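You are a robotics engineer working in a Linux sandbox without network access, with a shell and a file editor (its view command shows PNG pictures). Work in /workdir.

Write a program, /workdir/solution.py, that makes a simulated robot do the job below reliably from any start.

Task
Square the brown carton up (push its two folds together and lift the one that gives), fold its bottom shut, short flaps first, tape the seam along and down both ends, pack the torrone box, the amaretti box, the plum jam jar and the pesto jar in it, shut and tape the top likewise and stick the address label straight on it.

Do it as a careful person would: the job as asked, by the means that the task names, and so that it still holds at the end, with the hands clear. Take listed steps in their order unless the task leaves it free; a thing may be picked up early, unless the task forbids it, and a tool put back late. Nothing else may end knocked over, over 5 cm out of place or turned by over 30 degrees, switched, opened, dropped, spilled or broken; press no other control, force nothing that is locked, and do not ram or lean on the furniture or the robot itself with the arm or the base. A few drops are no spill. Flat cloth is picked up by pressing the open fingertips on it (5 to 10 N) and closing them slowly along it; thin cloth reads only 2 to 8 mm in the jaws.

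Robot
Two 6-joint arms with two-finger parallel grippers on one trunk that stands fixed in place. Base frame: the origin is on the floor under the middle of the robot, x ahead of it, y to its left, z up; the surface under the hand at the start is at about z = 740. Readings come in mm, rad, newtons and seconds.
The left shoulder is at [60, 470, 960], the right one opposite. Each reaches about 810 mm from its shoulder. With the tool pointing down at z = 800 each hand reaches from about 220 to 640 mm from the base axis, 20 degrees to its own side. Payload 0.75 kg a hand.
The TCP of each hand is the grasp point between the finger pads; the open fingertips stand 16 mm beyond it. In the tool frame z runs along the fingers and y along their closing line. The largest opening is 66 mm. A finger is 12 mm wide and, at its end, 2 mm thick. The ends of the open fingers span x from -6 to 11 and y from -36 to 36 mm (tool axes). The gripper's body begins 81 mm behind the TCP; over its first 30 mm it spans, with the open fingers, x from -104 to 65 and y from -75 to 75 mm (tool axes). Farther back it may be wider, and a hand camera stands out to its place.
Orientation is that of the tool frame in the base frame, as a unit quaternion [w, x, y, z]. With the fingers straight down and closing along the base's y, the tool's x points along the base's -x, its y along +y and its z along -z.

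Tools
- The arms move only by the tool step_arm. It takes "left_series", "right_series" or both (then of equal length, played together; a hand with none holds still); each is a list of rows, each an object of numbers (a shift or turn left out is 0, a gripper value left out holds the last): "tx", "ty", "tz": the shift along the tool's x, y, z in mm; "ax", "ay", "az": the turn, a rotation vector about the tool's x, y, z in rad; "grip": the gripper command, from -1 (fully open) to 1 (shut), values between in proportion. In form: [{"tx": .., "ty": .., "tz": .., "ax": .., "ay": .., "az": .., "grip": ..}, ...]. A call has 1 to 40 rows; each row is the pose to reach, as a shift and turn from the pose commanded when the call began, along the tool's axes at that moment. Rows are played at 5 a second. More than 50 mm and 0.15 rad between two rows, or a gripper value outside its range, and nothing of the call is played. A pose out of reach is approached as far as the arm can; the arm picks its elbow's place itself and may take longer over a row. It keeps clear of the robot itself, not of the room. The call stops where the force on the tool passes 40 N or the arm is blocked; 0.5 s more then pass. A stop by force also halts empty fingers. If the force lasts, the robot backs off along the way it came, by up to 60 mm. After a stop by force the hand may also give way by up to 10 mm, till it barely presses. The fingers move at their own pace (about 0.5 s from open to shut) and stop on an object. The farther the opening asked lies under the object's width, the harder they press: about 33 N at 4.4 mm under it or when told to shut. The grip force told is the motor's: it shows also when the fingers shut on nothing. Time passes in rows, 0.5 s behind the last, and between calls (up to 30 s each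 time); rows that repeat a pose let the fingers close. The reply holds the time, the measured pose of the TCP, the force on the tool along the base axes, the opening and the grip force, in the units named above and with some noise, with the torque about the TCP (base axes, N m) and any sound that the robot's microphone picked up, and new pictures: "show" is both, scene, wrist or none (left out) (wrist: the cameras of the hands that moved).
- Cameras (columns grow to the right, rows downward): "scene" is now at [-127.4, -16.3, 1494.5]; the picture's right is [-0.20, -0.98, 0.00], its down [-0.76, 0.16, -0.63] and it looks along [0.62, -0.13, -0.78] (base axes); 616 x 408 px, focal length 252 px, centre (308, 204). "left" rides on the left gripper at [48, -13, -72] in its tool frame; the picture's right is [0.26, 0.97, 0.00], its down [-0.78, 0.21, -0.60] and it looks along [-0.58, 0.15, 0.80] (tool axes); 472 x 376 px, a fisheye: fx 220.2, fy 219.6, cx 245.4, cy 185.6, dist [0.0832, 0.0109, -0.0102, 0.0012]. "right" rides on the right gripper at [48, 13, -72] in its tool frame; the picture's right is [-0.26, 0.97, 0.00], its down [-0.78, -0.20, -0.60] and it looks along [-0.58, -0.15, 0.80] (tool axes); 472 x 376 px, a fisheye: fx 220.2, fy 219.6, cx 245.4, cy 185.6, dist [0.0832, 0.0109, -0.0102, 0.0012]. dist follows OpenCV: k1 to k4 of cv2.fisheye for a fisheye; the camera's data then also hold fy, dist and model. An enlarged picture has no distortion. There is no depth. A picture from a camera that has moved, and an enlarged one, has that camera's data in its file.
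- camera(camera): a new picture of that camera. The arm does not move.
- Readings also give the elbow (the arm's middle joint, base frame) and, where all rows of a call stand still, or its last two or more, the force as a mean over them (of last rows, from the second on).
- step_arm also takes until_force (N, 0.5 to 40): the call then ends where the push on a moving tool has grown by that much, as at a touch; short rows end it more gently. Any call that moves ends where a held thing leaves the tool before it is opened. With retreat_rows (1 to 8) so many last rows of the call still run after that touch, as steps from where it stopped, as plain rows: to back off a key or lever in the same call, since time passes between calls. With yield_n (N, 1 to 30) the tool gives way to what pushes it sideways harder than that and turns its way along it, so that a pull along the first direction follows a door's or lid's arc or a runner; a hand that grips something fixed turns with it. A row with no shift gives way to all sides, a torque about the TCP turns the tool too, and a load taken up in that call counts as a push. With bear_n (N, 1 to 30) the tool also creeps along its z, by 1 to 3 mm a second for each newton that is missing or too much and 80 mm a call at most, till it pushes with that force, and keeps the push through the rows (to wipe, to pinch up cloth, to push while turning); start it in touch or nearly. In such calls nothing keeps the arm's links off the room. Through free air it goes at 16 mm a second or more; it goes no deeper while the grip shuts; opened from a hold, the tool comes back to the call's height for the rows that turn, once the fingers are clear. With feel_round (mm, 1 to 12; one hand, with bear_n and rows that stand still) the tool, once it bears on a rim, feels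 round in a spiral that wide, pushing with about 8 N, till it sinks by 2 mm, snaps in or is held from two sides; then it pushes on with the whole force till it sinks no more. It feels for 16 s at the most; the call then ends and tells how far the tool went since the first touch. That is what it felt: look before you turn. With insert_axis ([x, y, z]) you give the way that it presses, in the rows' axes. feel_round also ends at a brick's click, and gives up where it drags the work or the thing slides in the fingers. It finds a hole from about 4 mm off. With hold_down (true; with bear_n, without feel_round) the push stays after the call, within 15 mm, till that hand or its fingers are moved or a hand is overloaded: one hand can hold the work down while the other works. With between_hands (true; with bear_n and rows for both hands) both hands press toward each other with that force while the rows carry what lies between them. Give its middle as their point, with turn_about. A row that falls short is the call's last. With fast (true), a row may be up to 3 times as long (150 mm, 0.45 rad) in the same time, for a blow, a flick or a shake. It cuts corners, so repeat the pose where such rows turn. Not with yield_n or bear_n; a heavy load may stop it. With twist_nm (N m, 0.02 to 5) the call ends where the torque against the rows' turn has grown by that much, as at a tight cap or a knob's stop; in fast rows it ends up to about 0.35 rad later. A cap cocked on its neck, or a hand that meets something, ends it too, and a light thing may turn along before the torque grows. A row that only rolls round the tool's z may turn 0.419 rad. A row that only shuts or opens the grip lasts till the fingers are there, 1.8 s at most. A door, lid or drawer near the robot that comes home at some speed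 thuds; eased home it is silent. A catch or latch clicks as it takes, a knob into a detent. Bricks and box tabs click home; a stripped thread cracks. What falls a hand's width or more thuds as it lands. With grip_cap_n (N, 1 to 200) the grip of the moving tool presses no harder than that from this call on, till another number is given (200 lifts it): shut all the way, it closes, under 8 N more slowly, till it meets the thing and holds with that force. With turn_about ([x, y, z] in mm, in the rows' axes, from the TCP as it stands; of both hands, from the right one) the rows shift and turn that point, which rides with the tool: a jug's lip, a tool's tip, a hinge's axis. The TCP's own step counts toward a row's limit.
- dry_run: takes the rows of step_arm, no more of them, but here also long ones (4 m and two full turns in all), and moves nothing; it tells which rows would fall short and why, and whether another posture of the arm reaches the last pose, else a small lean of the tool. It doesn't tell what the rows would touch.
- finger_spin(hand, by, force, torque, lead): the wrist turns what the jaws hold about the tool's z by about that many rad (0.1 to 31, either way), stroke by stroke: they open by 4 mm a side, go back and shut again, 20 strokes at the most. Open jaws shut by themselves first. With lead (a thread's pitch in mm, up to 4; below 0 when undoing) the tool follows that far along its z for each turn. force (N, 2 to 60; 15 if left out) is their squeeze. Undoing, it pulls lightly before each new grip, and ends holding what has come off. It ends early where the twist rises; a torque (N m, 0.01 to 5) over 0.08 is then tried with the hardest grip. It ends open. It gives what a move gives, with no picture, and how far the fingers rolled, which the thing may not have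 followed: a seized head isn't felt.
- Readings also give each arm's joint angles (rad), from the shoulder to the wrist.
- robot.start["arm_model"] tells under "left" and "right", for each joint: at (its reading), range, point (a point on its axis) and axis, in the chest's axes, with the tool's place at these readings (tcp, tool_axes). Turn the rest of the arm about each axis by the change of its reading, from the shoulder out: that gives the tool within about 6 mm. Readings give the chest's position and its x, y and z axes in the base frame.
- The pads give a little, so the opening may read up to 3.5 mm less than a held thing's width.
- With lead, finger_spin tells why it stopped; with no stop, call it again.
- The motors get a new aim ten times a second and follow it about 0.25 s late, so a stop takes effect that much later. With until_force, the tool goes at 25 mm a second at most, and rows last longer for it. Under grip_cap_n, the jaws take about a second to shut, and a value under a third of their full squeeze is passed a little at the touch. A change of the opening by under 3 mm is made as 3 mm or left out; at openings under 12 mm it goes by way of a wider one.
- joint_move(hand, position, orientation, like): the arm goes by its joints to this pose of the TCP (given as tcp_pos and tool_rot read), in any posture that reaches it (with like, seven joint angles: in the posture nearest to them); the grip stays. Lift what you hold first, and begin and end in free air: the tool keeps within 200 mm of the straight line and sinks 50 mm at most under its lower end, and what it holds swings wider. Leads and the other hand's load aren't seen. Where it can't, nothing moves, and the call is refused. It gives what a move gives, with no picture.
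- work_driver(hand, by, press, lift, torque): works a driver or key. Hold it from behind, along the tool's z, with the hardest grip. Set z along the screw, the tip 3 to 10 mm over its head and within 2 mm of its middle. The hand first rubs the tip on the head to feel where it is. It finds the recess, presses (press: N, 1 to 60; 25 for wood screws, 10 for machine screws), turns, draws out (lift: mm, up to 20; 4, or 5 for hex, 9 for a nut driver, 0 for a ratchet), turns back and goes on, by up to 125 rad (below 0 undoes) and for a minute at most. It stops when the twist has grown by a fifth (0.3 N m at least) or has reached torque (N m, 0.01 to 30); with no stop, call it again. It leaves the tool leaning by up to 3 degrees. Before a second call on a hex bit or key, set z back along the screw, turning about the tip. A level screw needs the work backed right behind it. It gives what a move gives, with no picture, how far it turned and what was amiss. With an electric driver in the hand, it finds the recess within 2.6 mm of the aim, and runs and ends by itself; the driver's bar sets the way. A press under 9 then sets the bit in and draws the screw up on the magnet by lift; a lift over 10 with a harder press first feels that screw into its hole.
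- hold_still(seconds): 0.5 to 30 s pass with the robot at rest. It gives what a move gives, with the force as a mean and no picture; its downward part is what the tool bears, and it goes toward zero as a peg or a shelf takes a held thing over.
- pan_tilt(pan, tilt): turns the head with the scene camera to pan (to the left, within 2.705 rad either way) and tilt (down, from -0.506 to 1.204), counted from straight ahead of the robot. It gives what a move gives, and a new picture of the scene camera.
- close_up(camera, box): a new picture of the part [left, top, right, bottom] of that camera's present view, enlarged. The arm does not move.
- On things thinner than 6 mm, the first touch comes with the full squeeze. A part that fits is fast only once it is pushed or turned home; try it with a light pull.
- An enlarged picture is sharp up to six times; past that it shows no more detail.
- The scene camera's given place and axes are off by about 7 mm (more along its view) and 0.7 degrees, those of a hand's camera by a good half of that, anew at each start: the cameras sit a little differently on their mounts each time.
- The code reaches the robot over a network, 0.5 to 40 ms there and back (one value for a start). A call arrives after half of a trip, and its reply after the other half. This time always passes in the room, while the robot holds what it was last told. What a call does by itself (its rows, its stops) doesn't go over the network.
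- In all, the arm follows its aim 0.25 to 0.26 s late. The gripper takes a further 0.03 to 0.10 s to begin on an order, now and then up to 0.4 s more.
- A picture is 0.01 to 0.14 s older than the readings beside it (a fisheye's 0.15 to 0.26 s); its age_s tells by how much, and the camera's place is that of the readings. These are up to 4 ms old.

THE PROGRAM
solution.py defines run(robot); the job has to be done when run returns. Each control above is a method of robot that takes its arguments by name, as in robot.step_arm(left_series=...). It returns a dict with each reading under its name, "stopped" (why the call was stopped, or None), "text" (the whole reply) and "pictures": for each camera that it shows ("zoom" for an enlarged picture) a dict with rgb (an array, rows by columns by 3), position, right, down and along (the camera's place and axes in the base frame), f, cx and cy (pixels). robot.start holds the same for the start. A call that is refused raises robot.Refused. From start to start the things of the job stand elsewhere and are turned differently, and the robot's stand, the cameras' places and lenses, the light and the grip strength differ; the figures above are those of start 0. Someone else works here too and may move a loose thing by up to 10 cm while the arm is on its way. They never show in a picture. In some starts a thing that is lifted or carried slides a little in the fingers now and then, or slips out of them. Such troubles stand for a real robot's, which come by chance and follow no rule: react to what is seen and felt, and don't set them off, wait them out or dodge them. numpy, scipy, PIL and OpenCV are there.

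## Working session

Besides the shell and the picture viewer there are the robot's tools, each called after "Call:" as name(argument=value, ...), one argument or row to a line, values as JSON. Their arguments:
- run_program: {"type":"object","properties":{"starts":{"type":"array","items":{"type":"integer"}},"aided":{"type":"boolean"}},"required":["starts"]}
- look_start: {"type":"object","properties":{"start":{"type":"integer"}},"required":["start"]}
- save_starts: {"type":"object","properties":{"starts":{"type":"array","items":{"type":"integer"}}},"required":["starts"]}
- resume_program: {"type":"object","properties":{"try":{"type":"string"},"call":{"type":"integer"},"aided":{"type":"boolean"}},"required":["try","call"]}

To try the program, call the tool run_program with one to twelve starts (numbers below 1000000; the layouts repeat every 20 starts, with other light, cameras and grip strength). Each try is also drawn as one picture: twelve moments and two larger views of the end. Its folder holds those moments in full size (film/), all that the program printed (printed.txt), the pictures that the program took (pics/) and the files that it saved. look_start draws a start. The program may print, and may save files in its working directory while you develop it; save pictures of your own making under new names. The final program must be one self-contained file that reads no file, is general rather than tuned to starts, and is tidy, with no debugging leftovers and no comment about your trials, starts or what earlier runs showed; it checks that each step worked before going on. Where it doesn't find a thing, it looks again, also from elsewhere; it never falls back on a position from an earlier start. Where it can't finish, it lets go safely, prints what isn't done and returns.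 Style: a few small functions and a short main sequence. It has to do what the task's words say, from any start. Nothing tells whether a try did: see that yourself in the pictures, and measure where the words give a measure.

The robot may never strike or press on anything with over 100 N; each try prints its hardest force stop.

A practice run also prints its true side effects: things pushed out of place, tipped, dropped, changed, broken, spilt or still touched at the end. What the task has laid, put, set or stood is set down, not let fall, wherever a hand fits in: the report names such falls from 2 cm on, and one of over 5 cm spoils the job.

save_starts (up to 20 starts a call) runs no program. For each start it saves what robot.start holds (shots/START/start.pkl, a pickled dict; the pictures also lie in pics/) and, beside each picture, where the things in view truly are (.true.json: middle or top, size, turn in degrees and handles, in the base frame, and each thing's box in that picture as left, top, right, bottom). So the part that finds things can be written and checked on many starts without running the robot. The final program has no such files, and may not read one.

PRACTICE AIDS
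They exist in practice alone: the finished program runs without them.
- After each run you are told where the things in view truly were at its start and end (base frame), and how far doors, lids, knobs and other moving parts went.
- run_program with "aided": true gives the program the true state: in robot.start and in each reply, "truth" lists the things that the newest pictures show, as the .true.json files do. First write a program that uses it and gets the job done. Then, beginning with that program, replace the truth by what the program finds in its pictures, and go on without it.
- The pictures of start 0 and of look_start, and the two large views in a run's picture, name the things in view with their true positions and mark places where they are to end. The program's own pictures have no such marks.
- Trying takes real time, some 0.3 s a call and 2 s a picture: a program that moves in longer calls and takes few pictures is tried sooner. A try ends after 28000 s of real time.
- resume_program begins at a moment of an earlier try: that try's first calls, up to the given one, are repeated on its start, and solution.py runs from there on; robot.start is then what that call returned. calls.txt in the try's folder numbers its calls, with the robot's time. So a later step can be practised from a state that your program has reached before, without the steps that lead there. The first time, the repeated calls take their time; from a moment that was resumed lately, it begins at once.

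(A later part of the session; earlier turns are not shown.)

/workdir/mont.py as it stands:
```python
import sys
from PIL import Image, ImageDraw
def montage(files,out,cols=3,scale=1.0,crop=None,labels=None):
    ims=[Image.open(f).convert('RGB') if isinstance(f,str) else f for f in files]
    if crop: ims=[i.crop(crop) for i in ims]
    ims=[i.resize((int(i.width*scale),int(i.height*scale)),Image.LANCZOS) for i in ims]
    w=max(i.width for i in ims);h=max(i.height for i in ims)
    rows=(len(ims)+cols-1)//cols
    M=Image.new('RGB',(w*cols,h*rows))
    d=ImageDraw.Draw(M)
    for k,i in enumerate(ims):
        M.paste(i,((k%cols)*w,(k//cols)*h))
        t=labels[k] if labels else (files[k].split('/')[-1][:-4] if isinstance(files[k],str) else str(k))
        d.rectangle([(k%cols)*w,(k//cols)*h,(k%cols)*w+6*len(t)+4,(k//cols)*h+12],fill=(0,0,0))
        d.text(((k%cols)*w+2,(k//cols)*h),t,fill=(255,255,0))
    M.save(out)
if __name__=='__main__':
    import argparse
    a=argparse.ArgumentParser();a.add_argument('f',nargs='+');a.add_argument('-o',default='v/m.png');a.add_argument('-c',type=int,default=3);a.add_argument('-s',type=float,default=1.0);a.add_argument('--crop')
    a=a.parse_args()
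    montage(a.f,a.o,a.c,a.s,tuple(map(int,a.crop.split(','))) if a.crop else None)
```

```bash
cd /workdir; cat src/p8.py
```

```text
# ------------------------------------------------------------------------------------------------ goods and tools

HOVER = at(z=75)


def surface_points(parts, step=22):
    return np.concatenate([apply(pose, grid(*(span(-size, size, step) for size in half))) for pose, half, _ in parts])


def work_points(rig):
    """Points that the carton and the hands will pass before the goods are packed."""
    flats = [blend(rig.carton.pose, rig.opening_place, share) for share in span(0, 1, 0.34)]
    room = [block(flat, (-140, 140), (-278, 118), (10, 10)) for flat in flats]
    room.append(block(rig.packing_place, (-155, 155), (-200, 190), (20, 20)))
    hands = []
    for side in (-1, 1):
        hands += [on_flat(flat, side) for flat in flats]
        hands += [at_fold(rig.opening_place, side, 135 if side > 0 else -300, 5)]
        hands += [clasp(axis, side, gap) for gap in (107, 150)
                  for axis in (rig.opening_place @ at(z=110), turning_goal(rig) @ ry(180))]
    return np.concatenate([surface_points(room), *(apply(hand, hand_points(60)) for hand in hands)])


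def carrying(rig, thing, grasp, goal):
    """The way of the hand that takes the thing to the goal, as low as the other things allow."""
    start = thing.pose
    own = apply(inv(start), surface_points(thing.solid(thing.x), 28))
    for height in (2, 12) if thing is rig.gun else (14, 50, 78, 95):
        way = [at(z=height) @ blend(start, goal, share) for share in span(0, 1, 0.1)]
        if gaps(np.concatenate([apply(pose, own) for pose in way]), rig.solids(thing)).min() > 8:
            break
    return [HOVER @ start @ grasp, start @ grasp, way[0] @ grasp, way[-1] @ grasp, at(z=-1.5) @ goal @ grasp,
            HOVER @ goal @ grasp]


def roomiest(rig, arm, paths, *spared):
    """The first path along which the arm has enough room, or else the one with the most; and that room."""
    best = -np.inf, None
    for path in paths:
        best = max(best, (rig.room({arm: path}, *spared), path), key=lambda option: option[0])
        if best[0] > 14:
            break
    return best


def take(rig, arm, thing, path):
    """Takes hold of the thing at the second pose of the path, looking again on the way down from the first."""
    before = thing.pose
    rig.grip([arm], 66 if thing.fallen else thing.opening)
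    rig.travel({arm: path})
    for height in (35, 0):
        check(thing.fallen or rig.look_near(thing, thing.x, arm) and near_enough(thing.pose, before, 15, 10),
              f'the {thing.name} was moved')
        grasp = thing.pose @ inv(before) @ path[1]
        rig.reach({arm: [at(z=height) @ grasp]}, speed=70)
    rig.grip([arm], 0, thing.squeeze)
    check(abs(arm.width + 1 - thing.thickness) < 4.5, f'the {thing.name} is not in the fingers')
    arm.held, arm.way, arm.load = thing, [grasp], apply(inv(arm.pose), surface_points(thing.solid(thing.x), 40))
    return grasp


def release(rig, arm, width):
    arm.held, arm.load, arm.mass = None, np.zeros((0, 3)), 0.0
    rig.grip([arm], width)


def carry(rig, arm, thing, path):
    """Takes the thing up and sets it down again at the last pose but one."""
    grasp = take(rig, arm, thing, path)
    arm.mass = 0 if thing is rig.gun else thing.mass
    arm.way += [at(z=path[2][2, 3] - path[1][2, 3]) @ grasp, *path[3:-2]]
    rig.play({arm: arm.way[1:2]}, speed=90)
    rig.reach({arm: path[3:-2]}, speed=130)
    rig.reach({arm: [at(z=min(8, path[-3][2, 3] - path[-2][2, 3])) @ path[-2]]}, speed=90)
    rig.play({arm: [path[-2]]}, speed=25, touch=True)
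    check(arm.holds, f'the {thing.name} slipped out')
    release(rig, arm, min(66, thing.thickness + 10))
    rig.play({arm: [path[-1]]}, speed=110)


def put_back(rig, arm):
    """Takes what the hand holds back along its way, and sets it down where it was taken up."""
    nearest = np.argmin([distance(arm.pose, pose) for pose in arm.way])
    rig.play({arm: [*arm.way[nearest:0:-1], at(z=8) @ arm.way[0]]}, speed=110)
    rig.play({arm: [at(z=-1.5) @ arm.way[0]]}, speed=25, touch=True)
    release(rig, arm, arm.held.opening)


def move_to(rig, arm, thing, goals):
    """Moves the thing into the first of these states that the hand can take it to."""
    for x in goals:
        paths = (carrying(rig, thing, grasp, thing.pose_of(x)) for grasp in thing.grasps(False))
        room, path = roomiest(rig, arm, paths, thing)
        if room > -5:
            carry(rig, arm, thing, path)
            thing.x = x
            check(rig.look_near(thing, x, arm), f'the {thing.name} is not where it was set down')
            return
    raise Trouble(f'the {thing.name} cannot be moved out of the way')


def grasping_room(rig, arm, thing, pose):
    return roomiest(rig, arm, ([HOVER @ pose @ grasp, pose @ grasp] for grasp in thing.grasps(False)), thing)[0]


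def draw_out(rig, arm, thing):
    """Where there is no room for the fingers beside a thing, slides it clear with the fingertips on its top."""
    def clear(goal):
        parts = thing.solid(np.r_[goal[:2, 3], thing.x[2:]])
        return gaps(surface_points(parts), rig.solids(thing)).min() > 6 and grasping_room(rig, arm, thing, goal) > 14

    def path(turn):
        tips = at(z=thing.size[2]) @ rz(turn) @ DOWN
        start, end = thing.pose @ tips, goal @ tips
        return [HOVER @ start, at(z=10) @ start, at(z=-6) @ start, at(z=-6) @ end, HOVER @ end]

    if grasping_room(rig, arm, thing, thing.pose) > 4:
        return
    goals = (thing.pose @ rz(turn) @ at(y=shift) @ rz(-turn)
             for shift, turn in grid((35, 50, 70), (0, 180, 45, 135, -45, -135)))
    goal = next(filter(clear, goals), None)
    check(goal is not None, f'there is no room for the fingers beside the {thing.name}')
    rig.grip([arm], 0.3 * thing.size[0])
    way = roomiest(rig, arm, map(path, (90, -90)), thing)[1]
    rig.travel({arm: way})
    rig.reach({arm: way[1:2]})
    rig.play({arm: way[2:4]}, speed=30, touch=True)
    rig.play({arm: way[4:]})
    thing.put(goal)
    check(rig.look_near(thing, thing.x, arm), f'the {thing.name} did not slide along')


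def waits_well(rig, arm, thing, x, busy, margin):
    """Whether the thing would be on the table there, clear of the busy points and easy to take up."""
    def easy():
        if thing is rig.gun:
            return rig.room({arm: gun_pickup(rig, x + (margin, 0, -margin / 3, 0))}, thing) > margin
        flaps = [block(rig.packing_place, (-158, 158), (-120, 120), (105, 150)),
                 block(rig.packing_place, (-82, 82), (-193, 193), (105, 145))]
        hands = (thing.pose_of(x) @ grasp for grasp in thing.grasps(True))
        return any(rig.room({arm: [at(z=172) @ hand, hand]}, thing, also=flaps) > margin for hand in hands)

    parts, (near, right, left) = thing.solid(x), rig.edges
    points = corners(parts)
    return (points[:, 0].min() > near - 20 + margin and right + margin < points[:, 1].min()
            and points[:, 1].max() < left - 1.5 * margin and gaps(busy, parts).min() > margin
            and gaps(surface_points(parts), rig.solids(thing)).min() > 2 * margin and easy())


def waiting_places(rig, arm, thing, busy):
    """States in which the thing waits well: for the gun the nearest first, for goods those farthest to the left."""
    if thing is rig.gun:
        places = sorted(grid(span(430, 550, 30), span(-860, -520, 20), (0, 15), [0]), key=lambda x: norm(x - thing.x))
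    else:
        stances = ([0], [0]) if isinstance(thing, Jar) else ([0, 90],)
        places = sorted(grid(span(250, 580, 15), span(190, 460, 15), *stances),
                        key=lambda x: norm(x[:2] - thing.x[:2]) if thing.fallen else -x[1] - 0.3 * x[0])
    return (x for x in places if waits_well(rig, arm, thing, x, busy, 14))


def stand_up(rig, arm, jar, places):
    """Stands a fallen jar up again; where the hand has no room for that, lays it down another way first."""
    goals = [np.r_[x[:2], yaw, tilt] for tilt in (0, 90) for x in places for yaw in (90, 0, -90, 180)]
    for _ in range(2):
        if jar.fallen:
            move_to(rig, arm, jar, goals)


def turn_over(rig, arm, gun, places):
    """Hangs a fallen gun from the end of its handle, turns it round and lays it down on its plate."""
    def arc(x, turn, top, lean):
        nose = spot(*apply(gun.frame(x), (10, HANDLE[1, 3], 0))[:2], x[2])
        return [nose @ ry(share * top) @ at(-265, 0, 18) @ ry(-share * (top + lean)) @ rz(turn) @ DOWN
                for share in np.linspace(0, 1, 10)]

    def path(x, turn, way):
        up, down = arc(gun.x, turn, 88, 0), arc(x, turn + 180, 72, 24)[::-1]
        start, end = at(z=25) @ up[-1], at(z=40) @ down[0]
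        over, spin = at(*(end - start)[:3, 3]) @ start, way * (way * (x[2] - gun.x[2] + 180) % 360)
        return [HOVER @ up[0], *up, start, *(over @ rz(-spin * share) for share in (0, 0.4, 0.8)), end, *down]

    room, way = roomiest(rig, arm, (path(*choice) for choice in product(places, (0, 180), (1, -1))), gun)
    check(room > -5, 'the tape gun cannot be turned over')
    take(rig, arm, gun, way)
    for squeeze, part in ((9, way[2:11]), (gun.squeeze, way[11:17]), (9, [*way[17:], at(z=-2) @ way[-1]])):
        rig.grip([arm], 0, squeeze)
        rig.play({arm: part}, speed=60, touch=True)
    release(rig, arm, gun.opening)
    rig.play({arm: [HOVER @ arm.aim]}, speed=110)
    gun.dropped = True
    rig.rest(arm)
    rig.find(gun)


def set_aside(rig, thing, busy):
    """Moves a thing to where it waits well, unless it does so already."""
    arm, set_right = (rig.right, turn_over) if thing is rig.gun else (rig.left, stand_up)
    rig.find(thing)
    if thing.fallen:
        set_right(rig, arm, thing, list(islice(waiting_places(rig, arm, thing, busy), 4)))
        check(not thing.fallen, f'the {thing.name} lies the wrong way up')
    if not waits_well(rig, arm, thing, thing.x, busy, 6):
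        if thing is not rig.gun:
            draw_out(rig, arm, thing)
        move_to(rig, arm, thing, waiting_places(rig, arm, thing, busy))


def make_room(rig):
    """Sets the gun aside, and then the goods: the boxes first, unless something is in the way of the fingers."""
    waiting, busy = sorted(rig.goods, key=lambda thing: (isinstance(thing, Jar), thing.x[0])), work_points(rig)
    insist(rig, set_aside, rig.gun, busy)
    while waiting:
        thing = max(waiting, key=lambda thing: min(5, grasping_room(rig, rig.left, thing, thing.pose)))
        insist(rig, set_aside, thing, busy)
        waiting.remove(thing)


def pack(rig, thing, place):
    """Sets the thing down at a place in the carton; the fingers close along the seam."""
    arm, carton = rig.left, rig.carton

    def path(grasp, turn):
        hand = at(z=grasp[2, 3]) @ rz(turn) @ DOWN
        start, entry, goal = thing.pose @ grasp, carton.pose @ at(y=90, z=172) @ hand, carton.pose @ place @ hand
        above = carton.pose @ at(place[0, 3], max(place[1, 3], -15), 125) @ hand
        return [HOVER @ start, start, at(z=172) @ start, entry, above, at(z=-1.5) @ goal, above]

    def best_way():
        ways = (path(*choice) for choice in product(thing.grasps(True), (0, 180)))
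        ways = (way for way in ways if all(rig.room({arm: part}, thing) > -8 for part in (way[1:3], way[4:6])))
        return roomiest(rig, arm, ways, thing, carton)

    rig.rest(arm)
    rig.find(carton)
    rig.find(thing)
    if thing.fallen or best_way()[0] < -8:
        set_aside(rig, thing, corners(carton.solid(carton.x)))
    room, way = best_way()
    check(room > -8, f'the hand cannot take the {thing.name} into the carton')
    carry(rig, arm, thing, way)
    thing.x = None
    rig.play({arm: [way[3], at(y=140) @ way[3]]})


def push_to_end(rig, arm, box):
    """With the shut fingers of the hand on that side, pushes a packed box from its flap's edge to the end wall."""
    start, end = 28 - box.thickness / 2, LENGTH / 2 - box.thickness - 6
    rig.rest()
    rig.find(rig.carton)
    way = [rig.carton.pose @ at(y=y * arm.side, z=z) @ DOWN
           for y, z in ((150, 190), (start, 175), (start, 28), (end, 28), (end - 10, 28))]
    rig.grip([arm], 0)
    rig.travel({arm: way})
    rig.reach({arm: way[1:3]}, speed=120)
    rig.play({arm: way[3:]}, speed=40, touch=True)
    rig.play({arm: way[1::-1]})
```

```bash
cd /workdir; cat src/p9.py; cat dev/harness.py
```

```text
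# ------------------------------------------------------------------------------------------------ tape and label

UPRIGHT_GUN = axes((0, 0, -1), (0, -1, 0), (-1, 0, 0))
DROOP, HANG = 44, 68


def lid_of(carton):
    """The middle of the shut carton's upper face."""
    return carton.middle(carton.x) @ at(z=LONG_WALL + CARD / 2)


def gun_in_hand(droop):
    return inv(rx(180)) @ ry(droop) @ inv(HANDLE)


def rolled(lid, y, z, lean):
    """The gun with its roller at this point over the seam, and its handle leaning ahead."""
    return lid @ at(0, y, z) @ rx(-lean) @ UPRIGHT_GUN


def tape_stroke(lid):
    """The gun's poses, leg by leg. The roller hops over the carton's edges, on which it would catch."""
    end = LENGTH / 2 + CARD
    legs = {'come': [(-end - 70, 30, -55), (-end - 35, -46, -62)],
            'up': [(-end + 3, -48, -62), (-end + 3, -28, -70), (-end + 3, -4, -70)],
            'onto': [(-end - 16, -2, -68), (-end - 12, 22, -45), (-end + 11, 26, -3)],
            'half': [(-end + 11, 3, -3), (-15, 3, 0)],
            'along': [(-15, 3, 0), (end - 13, 3, 5)],
            'over': [(end - 6, 24, 25), (end + 18, 20, 50), (end + 22, -6, 66)],
            'down': [(end - 3, -6, 66), (end - 3, -52, 66)],
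            'cut': [(end + 2, -52, 40)],
            'leave': [(end + 45, -45, 40), (end + 45, 50, 30)],
            'back': [(end - 30, 60, 10), (-end - 70, 60, -20)]}
    return {name: [rolled(lid, *point) for point in leg] for name, leg in legs.items()}


def holding_flaps(lid, z):
    return lid @ at(0, 80, z) @ rx(-38) @ rz(-90) @ DOWN


def holding_side(lid, z):
    return lid @ at(60, 65, z) @ ry(38) @ rx(-34) @ DOWN


def gun_rise(gun, first, last):
    """The way of the hand while the gun tips over its nose: upright till the gun droops enough, then tipping too."""
    nose, grip = at(10, 0, -29), inv(gun.in_hand)
    point, droop = at(*grip[:3, 3]), np.degrees(np.arcsin(gun.in_hand[2, 0]))
    return [gun.frame(gun.x) @ at(-4 * max(0, angle - droop)) @ nose @ ry(angle) @ inv(nose)
            @ point @ ry(max(0, droop - angle)) @ inv(point) @ grip for angle in span(first, last, 8)]


def gun_swing(gun, yaw):
    """The way of the hand that turns the hanging gun round, from its yaw on the table to that at the carton."""
    grip = inv(gun.in_hand)
    return [at(z=25) @ gun_rise(gun, HANG, HANG)[0]] + [
        at(400, -560, TABLE + 225) @ rz(gun.x[2] + share * (yaw + 180 - gun.x[2])) @ ry(HANG + 12 * share)
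        @ at(*-grip[:3, 3]) @ grip for share in span(0.2, 1, 0.2)]


def load_gun(rig, in_hand):
    rig.gun.in_hand, rig.right.mass = in_hand, rig.gun.mass
    rig.right.load = surface_points(Gun.red_parts(in_hand) + Gun.dull_parts(in_hand), 55)


def gun_pickup(rig, x):
    """The way of the hand that takes the gun up from this place and turns it round."""
    gun = Gun()
    gun.x, gun.in_hand = x, gun_in_hand(DROOP)
    rise = gun_rise(gun, 0, HANG)
    return [HOVER @ rise[0], *rise, *gun_swing(gun, yaw_of(rig.taping_place))]


def take_gun(rig, onward):
    """Tips the gun up in a loose grip, then grips hard and lifts it hanging, so that its weight cannot turn it."""
    arm, gun = rig.right, rig.gun
    rig.find(gun)
    if gun.fallen or rig.room({arm: gun_pickup(rig, gun.x)}, gun) < 0:
        set_aside(rig, gun, corners(rig.carton.solid(rig.carton.x)))
    gun.in_hand = gun_in_hand(DROOP)
    take(rig, arm, gun, gun_pickup(rig, gun.x) + onward()[arm])
    rig.grip([arm], 0, 9)
    rig.play({arm: gun_rise(gun, 8, DROOP)}, speed=60, touch=True)
    rig.grip([arm], 0)
    rig.play({arm: gun_rise(gun, DROOP, HANG)}, speed=60, turn=20, touch=True)
    load_gun(rig, gun.in_hand)
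    rig.play({arm: gun_swing(gun, rig.carton.x[2]) + onward()[arm][:1]}, speed=110, turn=30)


def measure_gun(rig):
    """Finds how the gun sits in the hand."""
    arm, gun = rig.right, rig.gun

    def nudged(in_hand, x):
        return in_hand @ HANDLE @ at(*x[:3]) @ turned(*x[3:]) @ inv(HANDLE)

    def fitted(in_hand):
        for _ in range(2):
            hidden_by = arm.parts()[:-3] + Gun.dull_parts(arm.pose @ in_hand)
            x, share = fit(lambda x: Gun.red_parts(arm.pose @ nudged(in_hand, x)), np.zeros(6), vec(4, 1, 4, 1, 5, 2),
                           pictures, gun.style, hidden_by, (10, 6, 3, 2))
            in_hand = nudged(in_hand, x)
        return share, in_hand

    check(arm.holds, 'the tape gun slipped out')
    pictures = [rig.hand_view(arm), rig.zoom(corners(Gun.red_parts(arm.pose @ gun.in_hand)), 40)]
    share, in_hand = max(map(fitted, [gun.in_hand, *map(gun_in_hand, span(26, 62, 9))]), key=lambda option: option[0])
    check(share > 0.45, 'the tape gun is not as it should be in the hand')
    load_gun(rig, in_hand)


def clear_gun(rig):
    """Takes the gun from anywhere at the carton up and back to its right end."""
    arm, in_hand, lid = rig.right, rig.gun.in_hand, lid_of(rig.carton)
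    drawn = arm.pose @ in_hand @ at(-35)
    y = apply(inv(lid) @ drawn, (0, 0, 0))[1]
    way = [drawn, rolled(lid, np.clip(y, -190, 165), 50, np.clip(y / 5, -30, 30)), *tape_stroke(lid)['back'][-1:]]
    rig.play({arm: [pose @ inv(in_hand) for pose in way]}, speed=90)


def lay_gun_down(rig):
    arm, gun = rig.right, rig.gun
    rig.play({arm: gun_swing(gun, rig.carton.x[2])[::-1]}, speed=110, turn=30)
    rig.play({arm: gun_rise(gun, HANG, 0) + [at(z=-2) @ gun_rise(gun, 0, 0)[0]]}, speed=50, turn=20, touch=True)
    release(rig, arm, gun.opening)
    rig.play({arm: [HOVER @ arm.aim]}, speed=110)
    rig.rest(arm)


def tape_contrast(rig, picture, lid):
    """How much the middle differs in colour from the sides, down both ends and along the lid; 0 where it is hidden."""
    ends = [lid @ rz(turn) @ at(y=LENGTH / 2 + CARD) @ rx(-90) for turn in (0, 180)]
    stations = [end @ at(y=depth) for end in ends for depth in (16, 38)] + [lid @ at(y=y) for y in span(-100, 100, 25)]
    patch = grid((-15, -11, -7, 7, 11, 15, -50, -43, -36, 36, 43, 50), span(-6, 6, 3), [1])
    points = np.concatenate([apply(station, patch) for station in stations])
    colours = np.log(picture.colours(points[None])[0] + 6)
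    colours[first_hit(picture.eye, points, rig.left.parts() + rig.right.parts()) < 1] = np.nan
    middle, sides = colours.reshape(len(stations), 2, -1, 3).mean(2).swapaxes(0, 1)
    facing = [apply(inv(station), picture.eye)[2] > 20 for station in stations]
    return np.nan_to_num(np.abs(middle - sides).max(1)) * facing


def check_tape(rig):
    """Looks from the head and from the right hand whether the seam is shut, and taped along and down both ends."""
    carton, arm = rig.carton, rig.right
    rig.find(carton)
    lid, picture = lid_of(carton), rig.zoom(corners(carton.solid(carton.x)), 30)
    brightness = picture.colours(apply(lid, grid(span(-70, 70, 2), span(-80, 80, 10), [0]))[None]).sum(-1)
    check(np.mean(brightness < 0.4 * np.median(brightness)) < 0.025, 'the flaps have sprung open')
    contrast = tape_contrast(rig, picture, lid)
    rig.travel({arm: [lid @ at(-30, -205, 60) @ rz(-20) @ rx(54) @ SIDEWAYS]})
    contrast = np.maximum(contrast, tape_contrast(rig, rig.hand_view(arm), lid))
    rig.rest(arm)
    check(np.sum(contrast < 0.035) < carton.strips, 'a stretch of the tape is missing')


def tape_seam(rig):
    """Runs the gun up the right end, along the seam and down the left end, while the left hand holds the carton."""
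    carton, left, right = rig.carton, rig.left, rig.right

    def stroke(*legs):
        poses = tape_stroke(lid_of(carton))
        return {right: [pose @ inv(rig.gun.in_hand) for leg in legs or poses for pose in poses[leg]]}

    def roll(inward, lag, *legs):
        """Presses on till the roller lags so far behind its aim, wherever the card turns out to be, and rolls."""
        way, inward = stroke(*legs)[right], lid[:3, :3] @ inward
        rig.play({right: way[:1]}, speed=30, turn=20, touch=True)
        missing = lag - inward @ ((right.aim - right.pose) @ rig.gun.in_hand)[:3, 3]
        deeper = at(*inward * np.clip(missing, 0, 10))
        rig.play({right: [deeper @ way[0]]}, speed=30, touch=True)
        rig.play({right: [deeper @ pose for pose in way[1:]]}, speed=30, turn=20, touch=True)

    carton.loose = [NEAR, FAR]
    shift_carton(rig, rig.taping_place)
    take_gun(rig, stroke)
    measure_gun(rig)
    rig.grip([left], 66)
    rig.travel({left: [holding_flaps(lid_of(carton), z) for z in (95, -16)]})
    check(rig.find(carton) < 15, 'the carton was moved')
    rig.reach({left: [holding_flaps(lid_of(carton), 70)]})
    rig.play({left: [holding_flaps(lid_of(carton), -16)]}, speed=50, touch=True)
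    carton.x[4:] = 90
    rig.find(carton)
    check(min(carton.x[4:]) > 82, 'the flaps are not shut')
    lid = lid_of(carton)
    rig.reach(stroke('come'))
    roll((0, 1, 0), 17, 'up')
    rig.reach(stroke('onto'), speed=50, turn=25)
    measure_gun(rig)
    roll((0, 0, -1), 14, 'half')
    rig.play({left: [holding_flaps(lid, 35)]})
    rig.grip([left], 0)
    rig.reach({left: [holding_side(lid, 25)]})
    rig.play({left: [holding_side(lid, -36)]}, speed=50, touch=True)
    roll((0, 0, -1), 14, 'along')
    rig.reach(stroke('over'), speed=50, turn=25)
    measure_gun(rig)
    rig.play({left: [lid @ at(y=12) @ inv(lid) @ left.aim]}, speed=50, touch=True)
    roll((0, -1, 0), 17, 'down', 'cut')
    rig.play(stroke('leave'), speed=90)
    rig.play({left: [holding_side(lid, 25), at(40, 120, 90) @ holding_side(lid, 25)]})
    rig.rest(left)
    rig.play(stroke('back'), speed=110)
    measure_gun(rig)
    lay_gun_down(rig)
    carton.strips += 1
    check_tape(rig)


def pinching(pose, pitch):
    """A hand that points along the pose's x axis, this much downward, with one finger above the other."""
    return pose @ ry(pitch) @ axes((0, -1, 0), (0, 0, -1), (1, 0, 0))


def take_label(rig):
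    arm, label = rig.left, rig.label

    def way(*points):
        return [pinching(label.pose @ at(x - 41, 0, LABEL_HEIGHT + z), 12) for x, z in points]

    rig.find(label)
    before = label.pose
    rig.grip([arm], 24)
    rig.travel({arm: way((-32, 110), (-30, 0), (0, 0), (0, 25), (-30, 160))})
    check(rig.look_near(label, label.x, arm) and near_enough(label.pose, before, 15, 10), 'the label was moved')
    rig.reach({arm: way((-30, 0))})
    rig.reach({arm: way((0, 0))}, speed=50)
    rig.grip([arm], 0)
    arm.held, arm.way = label, way((0, 0), (0, 25), (-30, 160))
    rig.play({arm: arm.way[1:]}, speed=60)


def on_feeder(rig):
    points = surface_points(rig.label.visible(rig.label.x), 6)
    return is_white(rig.zoom(points, 40).colours(points[None])).mean() > 0.3


def stick_label(rig):
    """Lays the label on a long flap from its free end on, and presses it down."""
    carton, left, right = rig.carton, rig.left, rig.right

    def laying(*points):
        return [pinching(lid_of(carton) @ at(42, y, z) @ rz(-90), pitch) for y, z, pitch in points]

    def pressing(y, z):
        return lid_of(carton) @ at(42, y, z) @ rx(15) @ SIDEWAYS

    shift_carton(rig, rig.taping_place, 30)
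    take_label(rig)
    rig.grip([right], 36)
    rig.travel({left: laying((25, 110, 20), (41, 5, 28), (120, 80, 28)),
                right: [pressing(-150, 110), pressing(-45, -6), pressing(45, -6)]})
    check(not on_feeder(rig), 'the label stayed on its feeder')
    rig.find(carton)
    rig.reach({left: laying((25, 75, 20))})
    rig.reach({left: laying((30, 45, 24))}, speed=30)
    rig.reach({left: laying((41, 6, 28))}, speed=30)
    rig.reach({right: [pressing(-40, 20)]})
    rig.play({right: [pressing(-40, -7)]}, speed=40, touch=True)
    release(rig, left, rig.label.opening)
    rig.play({left: laying((41, 9, 28), (85, 12, 28))}, speed=30)
    rig.play({left: laying((160, 80, 28))})
    for y in (-18, 4, 26, 48):
        rig.play({right: [at(z=17) @ right.aim, pressing(y, 10), pressing(y, -7)]}, speed=50, touch=True)
    rig.play({right: [pressing(48, 40), pressing(-100, 120)]})
    rig.rest()


def check_label(rig):
    def label(x):
        return [block(lid_of(rig.carton) @ at(*x[:2]) @ rz(x[2]), (-38, 38), (-57, 57), (0, 0.2))]

    rig.find(rig.carton)
    x = vec(42, 0, 0)
    x, share = fit(label, x, Thing.spread, [rig.zoom(corners(label(x)), 50)], Style(is_white, is_card), [])
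    check(share > 0.3 and abs(x[2]) < 6, 'the label does not lie straight on the carton')


def put_gun_back(rig):
    gun, home = rig.gun, rig.gun_home
    if gaps(surface_points(gun.solid(home)), rig.carton.solid(rig.carton.x)).min() < 40:
        shift_carton(rig, rig.packing_place)
    rig.find(gun)
    if not near_enough(gun.pose, gun.pose_of(home), 20, 10):
        move_to(rig, rig.right, gun, (home + (0, 0, turn, 0) for turn in (0, 8, -8)))
    check(near_enough(gun.pose, gun.pose_of(home), 25, 15), 'the tape gun is not back in its place')
    rig.rest()


# ---------------------------------------------------------------------------------------------------------- the job

def empty_hand(rig, arm):
    if arm.holds and arm.held is rig.gun and arm.mass:
        clear_gun(rig)
        lay_gun_down(rig)
    elif arm.holds:
        if arm.held is rig.label:
            rig.travel({arm: arm.way[::-1]})
        put_back(rig, arm)
    else:
        if arm.held:
            arm.held.dropped = True
        release(rig, arm, min(66, arm.width + 8))


def back_off(rig):
    """Sets down what the hands still hold, and takes them clear of the work."""
    for arm in rig.arms:
        with suppress(Trouble):
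            empty_hand(rig, arm)
            ways = ([at(z=height) @ arm.pose @ at(z=-back) for height in (0, up)]
                    for up, back in ((90, 40), (40, 40), (0, 30), (30, 0)))
            rig.play({arm: next((way for way in ways if arm.follow(way, arm.q) is not None), [arm.pose])}, speed=90)
    for arm in rig.arms:
        with suppress(Trouble):
            if not arm.held:
                rig.rest(arm)


def insist(rig, step, *arguments, tries=5):
    """Does the step; after a trouble backs off and tries again."""
    for left in reversed(range(tries)):
        try:
            check(not any(arm.held for arm in rig.arms), 'a hand cannot set down what it holds')
            return step(rig, *arguments)
        except Trouble:
            back_off(rig)
            if not left:
                raise


def job(rig):
    """The steps in their order. In the carton the low boxes go to the ends, where the short flaps dip in."""
    torrone, amaretti, plum, pesto = rig.goods
    return [('calibrate the arms and cameras', survey),
            ('find the things', find_things),
            ('make room to work', make_room),
            ('slide the flat carton clear', slide_flat),
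            ('square the carton up', square_up),
            ('stand it on its head', stand_on_head),
            ('fold the short bottom flaps', fold_short_flaps),
            ('fold the long bottom flaps', fold_long_flaps),
            ('tape the bottom', tape_seam),
            ('turn the carton upright', turn_upright),
            ('spread the long top flaps', spread_long_flaps),
            ('spread the short top flaps', spread_short_flaps),
            ('pack the torrone box', pack, torrone, at(0, -46, 7)),
            ('push it to the right end', push_to_end, rig.right, torrone),
            ('pack the amaretti box', pack, amaretti, at(0, 46, 7)),
            ('push it to the left end', push_to_end, rig.left, amaretti),
            ('pack the plum jam jar', pack, plum, at(38, -3, 3.5)),
            ('pack the pesto jar', pack, pesto, at(-38, -3, 3.5)),
            ('fold the short top flaps', fold_short_flaps),
            ('fold the long top flaps', fold_long_flaps),
            ('tape the top', tape_seam),
            ('stick the label on', stick_label),
            ('see that it lies straight', check_label),
            ('put the tape gun back', put_gun_back)]


def run(robot):
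    rig = Rig(robot)
    steps = job(rig)
    for done, (_, step, *arguments) in enumerate(steps):
        try:
            insist(rig, step, *arguments)
        except Trouble as trouble:
            print(f'Stopped, as {trouble}. Not done: ' + '; '.join(name for name, *_ in steps[done:]) + '.')
            return
    print('The carton is packed, taped and labelled.')
"""dev wrapper round sol.py: logs calls, pictures and checkpoints; can begin at a checkpoint"""
import sys,os,pickle,shutil,traceback,time,glob,numpy as np,cv2
sys.path.insert(0,'/workdir/dev')
import sol
np.set_printoptions(precision=1,suppress=True,linewidth=220)
def say(*a):
    with open('say.txt','a') as f: print(*a,file=f)
class Log:
    def __init__(s,robot,n=0):
        s.r=robot; s.start=robot.start; s.Refused=robot.Refused; s.f=open('log.pkl','wb'); s.n=n; s.T={}; s.fresh=[]; s.t=0; s.put('start',{},robot.start)
    def put(s,name,kw,r):
        d={k:v for k,v in r.items() if k!='pictures'}; s.t=r.get('time',s.t)
        if 'left_wrist_force' in r: s.last=d
        if r.get('pictures'):
            s.fresh=[]
            for t in r.get('truth',[]): k=t['name'].replace('brown carton','C'); s.T[k]=t; s.fresh.append(k)
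        if r.get('stopped'): say('  !! stopped',s.n,r['stopped'][:70])
        for k in r:
            if 'sound' in k or 'reach' in k: say('  !',s.n,k,str(r[k])[:150])
        pickle.dump((s.n,name,kw,d),s.f); s.f.flush()
    def __getattr__(s,name):
        def call(**kw):
            try: r=getattr(s.r,name)(**kw)
            except s.Refused as e: say('  !! refused',s.n,name,str(e)[:200]); raise
            s.n+=1; s.put(name,kw,r); return r
        return call
def readlog(run):
    out=[];f=open(run+'/log.pkl','rb')
    while True:
        try: out.append(pickle.load(f))
        except EOFError: return out
class Pack(pickle.Pickler):
    def persistent_id(s,o): return 'robot' if isinstance(o,Log) else None
    def reducer_override(s,o):
        if isinstance(o,sol.Style): return type(None),()
        if isinstance(o,sol.Picture): return repic,(o.data,o.pose,o.balance)
        return NotImplemented
def repic(data,pose,balance): p=sol.Picture(data,np.eye(4),balance); p.pose=pose; return p
class Unpack(pickle.Unpickler):
    def find_class(s,m,n):
        if m=='sol' and not hasattr(sol,n): return sol.Thing
        return super().find_class(m,n)
    def persistent_load(s,k): return s.robot
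def load(f,robot=None):
    u=Unpack(open(f,'rb')); u.robot=robot; d=u.load(); rig=d['rig']
    class R: start=pickle.load(open('/workdir/shots/0/start.pkl','rb'))
    new=sol.Rig(R)
    for k,v in new.__dict__.items():
        if k not in rig.__dict__: setattr(rig,k,v)
        for a,b in zip(*(([v],[getattr(rig,k)]) if not isinstance(v,(list,tuple)) else (v,getattr(rig,k)))):
            if isinstance(a,(sol.Thing,sol.Arm)):
                for kk,vv in a.__dict__.items(): b.__dict__.setdefault(kk,vv)
    for g,n in zip(rig.goods,new.goods):
        g.__class__,g.colour,g.name,g.size=type(n),n.colour,n.name,n.size; [g.__dict__.pop(k,0) for k in ('style','spread','turns','region','enough')]
        if isinstance(g,sol.Jar) and g.x is not None and len(g.x)==3: g.x=np.r_[g.x,0]
    if np.shape(getattr(rig,'gun_home',0))==(4,4): rig.gun_home=np.r_[rig.gun_home[:2,3],sol.yaw_of(rig.gun_home)]
    if rig.gun.x is not None and len(rig.gun.x)==3: rig.gun.x=np.r_[rig.gun.x,0]
    if np.shape(getattr(rig,'gun_home',0))==(3,): rig.gun_home=np.r_[rig.gun_home,0]
    return d
def dump(f,**d): Pack(open(f,'wb')).dump(d)
def wrap(owner,name,after=None,before=None):
    f=getattr(owner,name)
    def g(*a,**k):
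        if before: before(*a,**k)
        r=f(*a,**k)
        if after: after(r,*a,**k)
        return r
    g.__name__=name; setattr(owner,name,g)
def mark(rig,tag):
    """a checkpoint that resume_program can begin from"""
    rig.wait(0.5); dump(f'ck_{tag}.pkl',rig=rig,n=rig.robot.n,t=rig.robot.t); say(f'== {tag} call {rig.robot.n} t {rig.robot.t:.0f} real {time.time()-T0:.0f}')
CON=[]; LAST=[0]; T0=time.time(); TAPING=(-204,34)
def begin(robot,ck=None):
    shutil.copy('/workdir/dev/sol.py','sol_used.py'); os.makedirs('shots',exist_ok=True); L=Log(robot)
    if ck:
        q=sol.vec(*robot.start['right_joint angles'],*robot.start['left_joint angles']).reshape(2,7)[:,sol.JOINTS]
        c=[load(f,L) for r in ck[0].split() for f in glob.glob(f"/workdir/runs/{r}*/ck_{ck[1]}.pkl")]
        d=min(c,key=lambda d:sol.norm(q-[d['rig'].right.q,d['rig'].left.q])+abs(d.get('t',robot.start['time'])-robot.start['time'])*1e-3); rig=d['rig']; L.n=d['n']
        if hasattr(rig,'taping_place'): rig.taping_place=sol.spot(rig.taping_place[0,3],*TAPING)
    else: rig=sol.Rig(L)
    def keep(p,rig,camera,data,fix):
        p.data['n']=L.n; d=dict(data); d['rgb']=cv2.imencode('.png',data['rgb'])[1]; hv=rig.head_view; rig.head_view=None
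        dump(f'shots/{L.n:04d}.pkl',rig=rig,camera=camera,data=d,pose=p.pose,balance=p.balance,T={k:L.T[k] for k in L.fresh}); rig.head_view=hv
    if 'FAKE' not in os.environ: wrap(sol.Rig,'picture',keep)
    return rig
def shot(f):
    d=load(f); d['data']['rgb']=cv2.imdecode(d['data']['rgb'],1); d['pic']=repic(d['data'],d['pose'],d['balance']); return d
def overlay(pic,parts,col=(255,0,0),im=None,k=1,hidden=()):
    if im is None: im=cv2.resize(pic.data['rgb'],None,fx=k,fy=k,interpolation=cv2.INTER_CUBIC)
    for u in pic.pixels(sol.outline(parts,pic.eye,4,hidden).points): cv2.circle(im,tuple(np.clip((u*k-.5)*16,-1e5,1e5).astype(int)),10,col,-1,cv2.LINE_AA,4)
    return im
def true_of(th,T):
    """the true x of a thing as far as the truth list gives it"""
    from sol import vec,rz,apply,norm,wrapped
    if isinstance(th,sol.Carton):
        if 'C' not in T: return None
        c,yaw=vec(*T['C']['centre']),T['C']['yaw']+90
        if th.stance in('flat','lying'): return np.r_[c[:2],yaw]
        yaw=wrapped(yaw-th.x[2],180)+th.x[2]; return min((np.r_[c[:2]+s*apply(rz(yaw),(81.7,0,0))[:2],yaw] for s in(1,-1)),key=lambda x:norm(x-th.x[:3]))
    if isinstance(th,sol.Gun):
        t=T.get('red tape gun'); return t and np.r_[apply(sol.at(*t['centre'])@rz(t['yaw']),(37.5,8.5,0))[:2],t['yaw']]
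    if isinstance(th,sol.Label):
        t=T.get('address label'); return t and np.r_[t['centre'][:2],wrapped(t['yaw']+90-th.x[2],180)+th.x[2]]
    t=T.get(th.name)
    if isinstance(th,sol.Box) and t: return np.r_[t['centre'][:2],th.x[2] if isinstance(th,sol.Jar) else wrapped(t['yaw']-th.x[2],180)+th.x[2]]
def joints_of(T):
    ab=lambda n:''.join({'back':'k','bottom':'B'}.get(w,w[0]) for w in n.split()[1:-1])
    return ' '.join(f"{ab(n)}{t['now']:.0f}" for n,t in sorted(T.items()) if 'now' in t and abs(t['now'])>2.5)
def I(x): return '['+' '.join(f'{v:.0f}' for v in x)+']'
def watch(verbose=2):
    share=[0]; wrap(sol,'fit',lambda r,*a,**k:share.__setitem__(0,r[1]))
    def after(ok,rig,th,x,pic):
        L=rig.robot; T={k:L.T[k] for k in L.fresh}; t=true_of(th,T) if ok else None; e=None if t is None else th.x[:3]-t
        if th is rig.carton and th.stance=='flat' and e is not None: rig.gauge=e
        if not ok or verbose>1 or isinstance(th,sol.Carton) and th.stance!='flat' and verbose or e is not None and hasattr(rig,'gun_home') and np.abs(e-(0 if th is rig.carton else getattr(rig,'gauge',0))).max()>(7 if verbose else 99):
            say(f"   {L.n} {'hand' if pic.data.get('model')=='fisheye' else 'head'} {th.name[:7]} {'' if ok else 'MISS '}{share[0]:.2f}",I(th.x if ok else x),'' if e is None else 'err'+I(e),joints_of(T) if isinstance(th,sol.Carton) else '')
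    wrap(sol.Rig,'measure',after)
    wrap(sol,'tape_contrast',lambda r,*a:CON.append(r))
    f0=sol.check_tape
    def ct(rig):
        try: f0(rig)
        finally: say('   tape',rig.robot.n,I(100*np.max(CON,0)) if CON else ''); CON.clear()
    sol.check_tape=ct; wrap(sol,'check_label',lambda r,rig:say('   label',*LAST[0])); wrap(sol,'fit',lambda r,*a,**k:LAST.__setitem__(0,r))
    wrap(sol,'back_off',before=lambda rig:say('   RETRY',rig.robot.n,repr(sys.exc_info()[1])[8:100],' '.join(f'{f.name}:{f.lineno}' for f in traceback.extract_tb(sys.exc_info()[2])[1:-1])))
def drive(robot,first=0,last=99,ck=None,retry=False,verbose=2,setup=None,tag=None,at_shot=None):
    """runs the steps first..last of the job, from the checkpoint after step first-1 of run ck"""
    ck=ck and (ck,str(first-1 if tag is None else tag)); rig=begin_shot(robot,ck[0],*at_shot,ck) if at_shot else begin(robot,ck); watch(verbose); setup and setup(rig)
    for k,(name,step,*a) in list(enumerate(sol.job(rig)))[first:last+1]:
        try: sol.insist(rig,step,*a) if retry else step(rig,*a)
        except Exception as e:
            say(f'FAIL {k} {repr(e)[:90]} call {rig.robot.n} @'+' '.join(f'{f.name}:{f.lineno}' for f in traceback.extract_tb(e.__traceback__)[1:])); rig.overview(); break
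        if k in(8,15,17,20,22): peek(rig,f'after {k}',joints=True)
        mark(rig,str(k))
    return rig
def peek(rig,tag='',zoom=None,joints=False):
    """a picture, and what the truth says of the carton and where the hands are"""
    c=rig.carton; L=rig.robot
    rig.zoom(sol.corners(c.solid(c.x)) if zoom is None else sol.vec(zoom),60 if zoom is None else 70); T={k:L.T[k] for k in L.fresh}; d=L.last
    say(' *',L.n,tag,'C',I(T['C']['centre']+[T['C']['yaw']+90]) if 'C' in T else '',joints_of(T) if joints else '',*[f"{a.name[0]}{I(a.pose[:3,3])}F{I(d[a.name+'_wrist_force'])}" for a in rig.arms])
def gun_truth(g,pose):
    """the gun's true frame from the truth's two points; the turn about their line is taken from the pose"""
    from sol import vec,unit,axes,at,inv
    def fr(a,b): a=unit(a); b=unit(b-a*(a@b)); return axes(a,b,np.cross(a,b))
    c,h=vec(*g['centre']),vec(*g['handles'][0]); F=fr(c-h,pose[:3,1])@inv(fr(vec(93.4,17,0),vec(0,1,0))); F[:3,3]=c; return F@at(142,-51,0)
def begin_shot(robot,run,n_shot,n,ck):
    """begins with the rig as it was at a picture of a run; ck=(run,step) gives the head's view"""
    rig=begin(robot,ck); new=load(glob.glob(f'/workdir/runs/{run}*/shots/{n_shot:04d}.pkl')[0],rig.robot)['rig']; new.head_view=rig.head_view; new.robot=rig.robot; new.robot.n=n; return new
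def gunlook(rig,lid,tag='',wide=90):
    """where the roller is, truly and as read, in the lid's frame"""
    from sol import vec,inv,corners,apply,at,HANDLE,difference
    L=rig.robot; arm=rig.right; F=arm.pose@rig.gun.in_hand; rig.zoom(np.r_[apply(F,[(0,0,0),(-200,50,0)]),apply(lid,[(0,-118,-40),(0,118,-40)])],wide*.5); T={k:L.T[k] for k in L.fresh}
    G=at(*np.r_[getattr(rig,'gauge',vec(-4,-1))[:2],0]); d=lambda F:(lambda M:I([*M[:3,3],np.degrees(np.arcsin(-M[1,0])),np.degrees(np.arcsin(M[0,0]))]))(inv(lid)@F)
    t=T.get('red tape gun'); c=T.get('C'); ct=true_of(rig.carton,T) if c else None
    say(f' g{L.n} {tag} read',d(F),'true',d(G@gun_truth(t,F)) if t else '-','C',I(np.r_[apply(inv(lid)@G,[*ct[:2],0])[:2],ct[2]-sol.yaw_of(lid),c['centre'][2]]) if c else '-','F',I(inv(lid)[:3,:3]@L.last['right_wrist_force']),f'w{arm.width:.1f}',' '.join(w for w in joints_of(T).split() if w[0] in 'kf' and len(w)>3),[n for n in T if 'tape' in n and 'gun' not in n] or '')
def resync(rig):
    """after begin_shot: takes the arms as they are at the resumed call"""
    for a in rig.arms: a.read(rig.robot.start); a.command=a.q+a.lead(a.q,0); a.note_free()
    rig.rest()
```

```bash
cd /workdir; ls runs/092_start117/pics | tail -60 | grep png | tr '\n' ' '; python3 mont.py runs/092_start117/pics/460_scene.png runs/092_start117/pics/487_zoom.png runs/092_start117/pics/476_right.png -c 3 -s 1 -o v/a.png; cat dev/ed.py; cat dev/guntest.py | head -30; cat runs/092_start117/pics/487_zoom.json
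```

```text
486_zoom.png 487_zoom.png 488_zoom.png 496_zoom.png 497_zoom.png 498_zoom.png 499_scene.png 500_zoom.png 501_zoom.png 502_scene.png 503_scene.png 504_zoom.png 505_zoom.png 506_scene.png 509_right.png 511_right.png 519_zoom.png 520_zoom.png 521_zoom.png 522_scene.png 523_zoom.png 524_zoom.png 525_scene.png 526_scene.png 527_zoom.png 528_zoom.png 529_scene.png 532_right.png 534_right.png 536_right.png def sub(f,a,b,n=1):
    f=f if '/' in f else f'/workdir/src/{f}.py'; s=open(f).read(); assert a in s,(f,a); assert n==0 or s.count(a)==1,('ambiguous',f,a); open(f,'w').write(s.replace(a,b))
def cut(f,a,b,new):
    """replaces from the start of a up to the start of b (None: the end)"""
    f=f if '/' in f else f'/workdir/src/{f}.py'; s=open(f).read(); i=s.index(a); j=len(s) if b is None else s.index(b,i+1); open(f,'w').write(s[:i]+new+s[j:])
import sys; sys.path.insert(0,'/workdir/dev')
from harness import *
from sol import *
import sol
def cases(pats):
  for pat in pats:
    for run in sorted(glob.glob('/workdir/runs/'+pat+'*')):
        log={n:name for n,name,kw,d in readlog(run)}
        for f in sorted(glob.glob(run+'/shots/*.pkl')):
            n=int(f[-8:-4]); g=f'{run}/shots/{n-1:04d}.pkl'
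            if log.get(n)!='close_up' or log.get(n-1)!='camera' or not os.path.exists(g): continue
            d=load(f); rig=d['rig']
            if rig.right.held is rig.gun and rig.right.mass and 'red tape gun' in d['T']: yield run[-11:],n,shot(g),shot(f)
if __name__=='__main__':
    E=[]; share=[0]; wrap(sol,'fit',lambda r,*a,**k:share.__setitem__(0,max(share[0],r[1])))
    for run,n,h,z in cases(sys.argv[1:]):
        rig=z['rig']; rig.hand_view=lambda a:h['pic']; rig.zoom=lambda *a:z['pic']; share[0]=0; old=rig.gun.in_hand
        try: measure_gun(rig)
        except Trouble as e: print(run,n,e)
        F=rig.right.pose@rig.gun.in_hand; G=at(*getattr(rig,'gauge',vec(0,0))[:2])@gun_truth(z['T']['red tape gun'],F); e=apply(inv(F)@G,(0,0,0)); E.append(e)
        dr=lambda M:np.degrees(np.arcsin(M[2,0]))
        if np.abs(e).max()>7 or share[0]<.62: print(run,n,'err',I(e),'share %.2f'%share[0],'droop %.0f->%.0f true %.0f'%(dr(old),dr(rig.gun.in_hand),dr(inv(rig.right.pose)@G)))
    E=np.array(E); print(len(E),np.median(E,0),np.percentile(np.abs(E),(50,90,100),0))
{"position": [-126.8, -8.0, 1493.7], "right": [-0.0991, -0.9951, 0.0], "down": [-0.779, 0.0776, -0.6222], "along": [0.6191, -0.0616, -0.7829], "f": 1884.2, "cx": -257.2, "cy": 550.9, "age_s": 0.045}
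```

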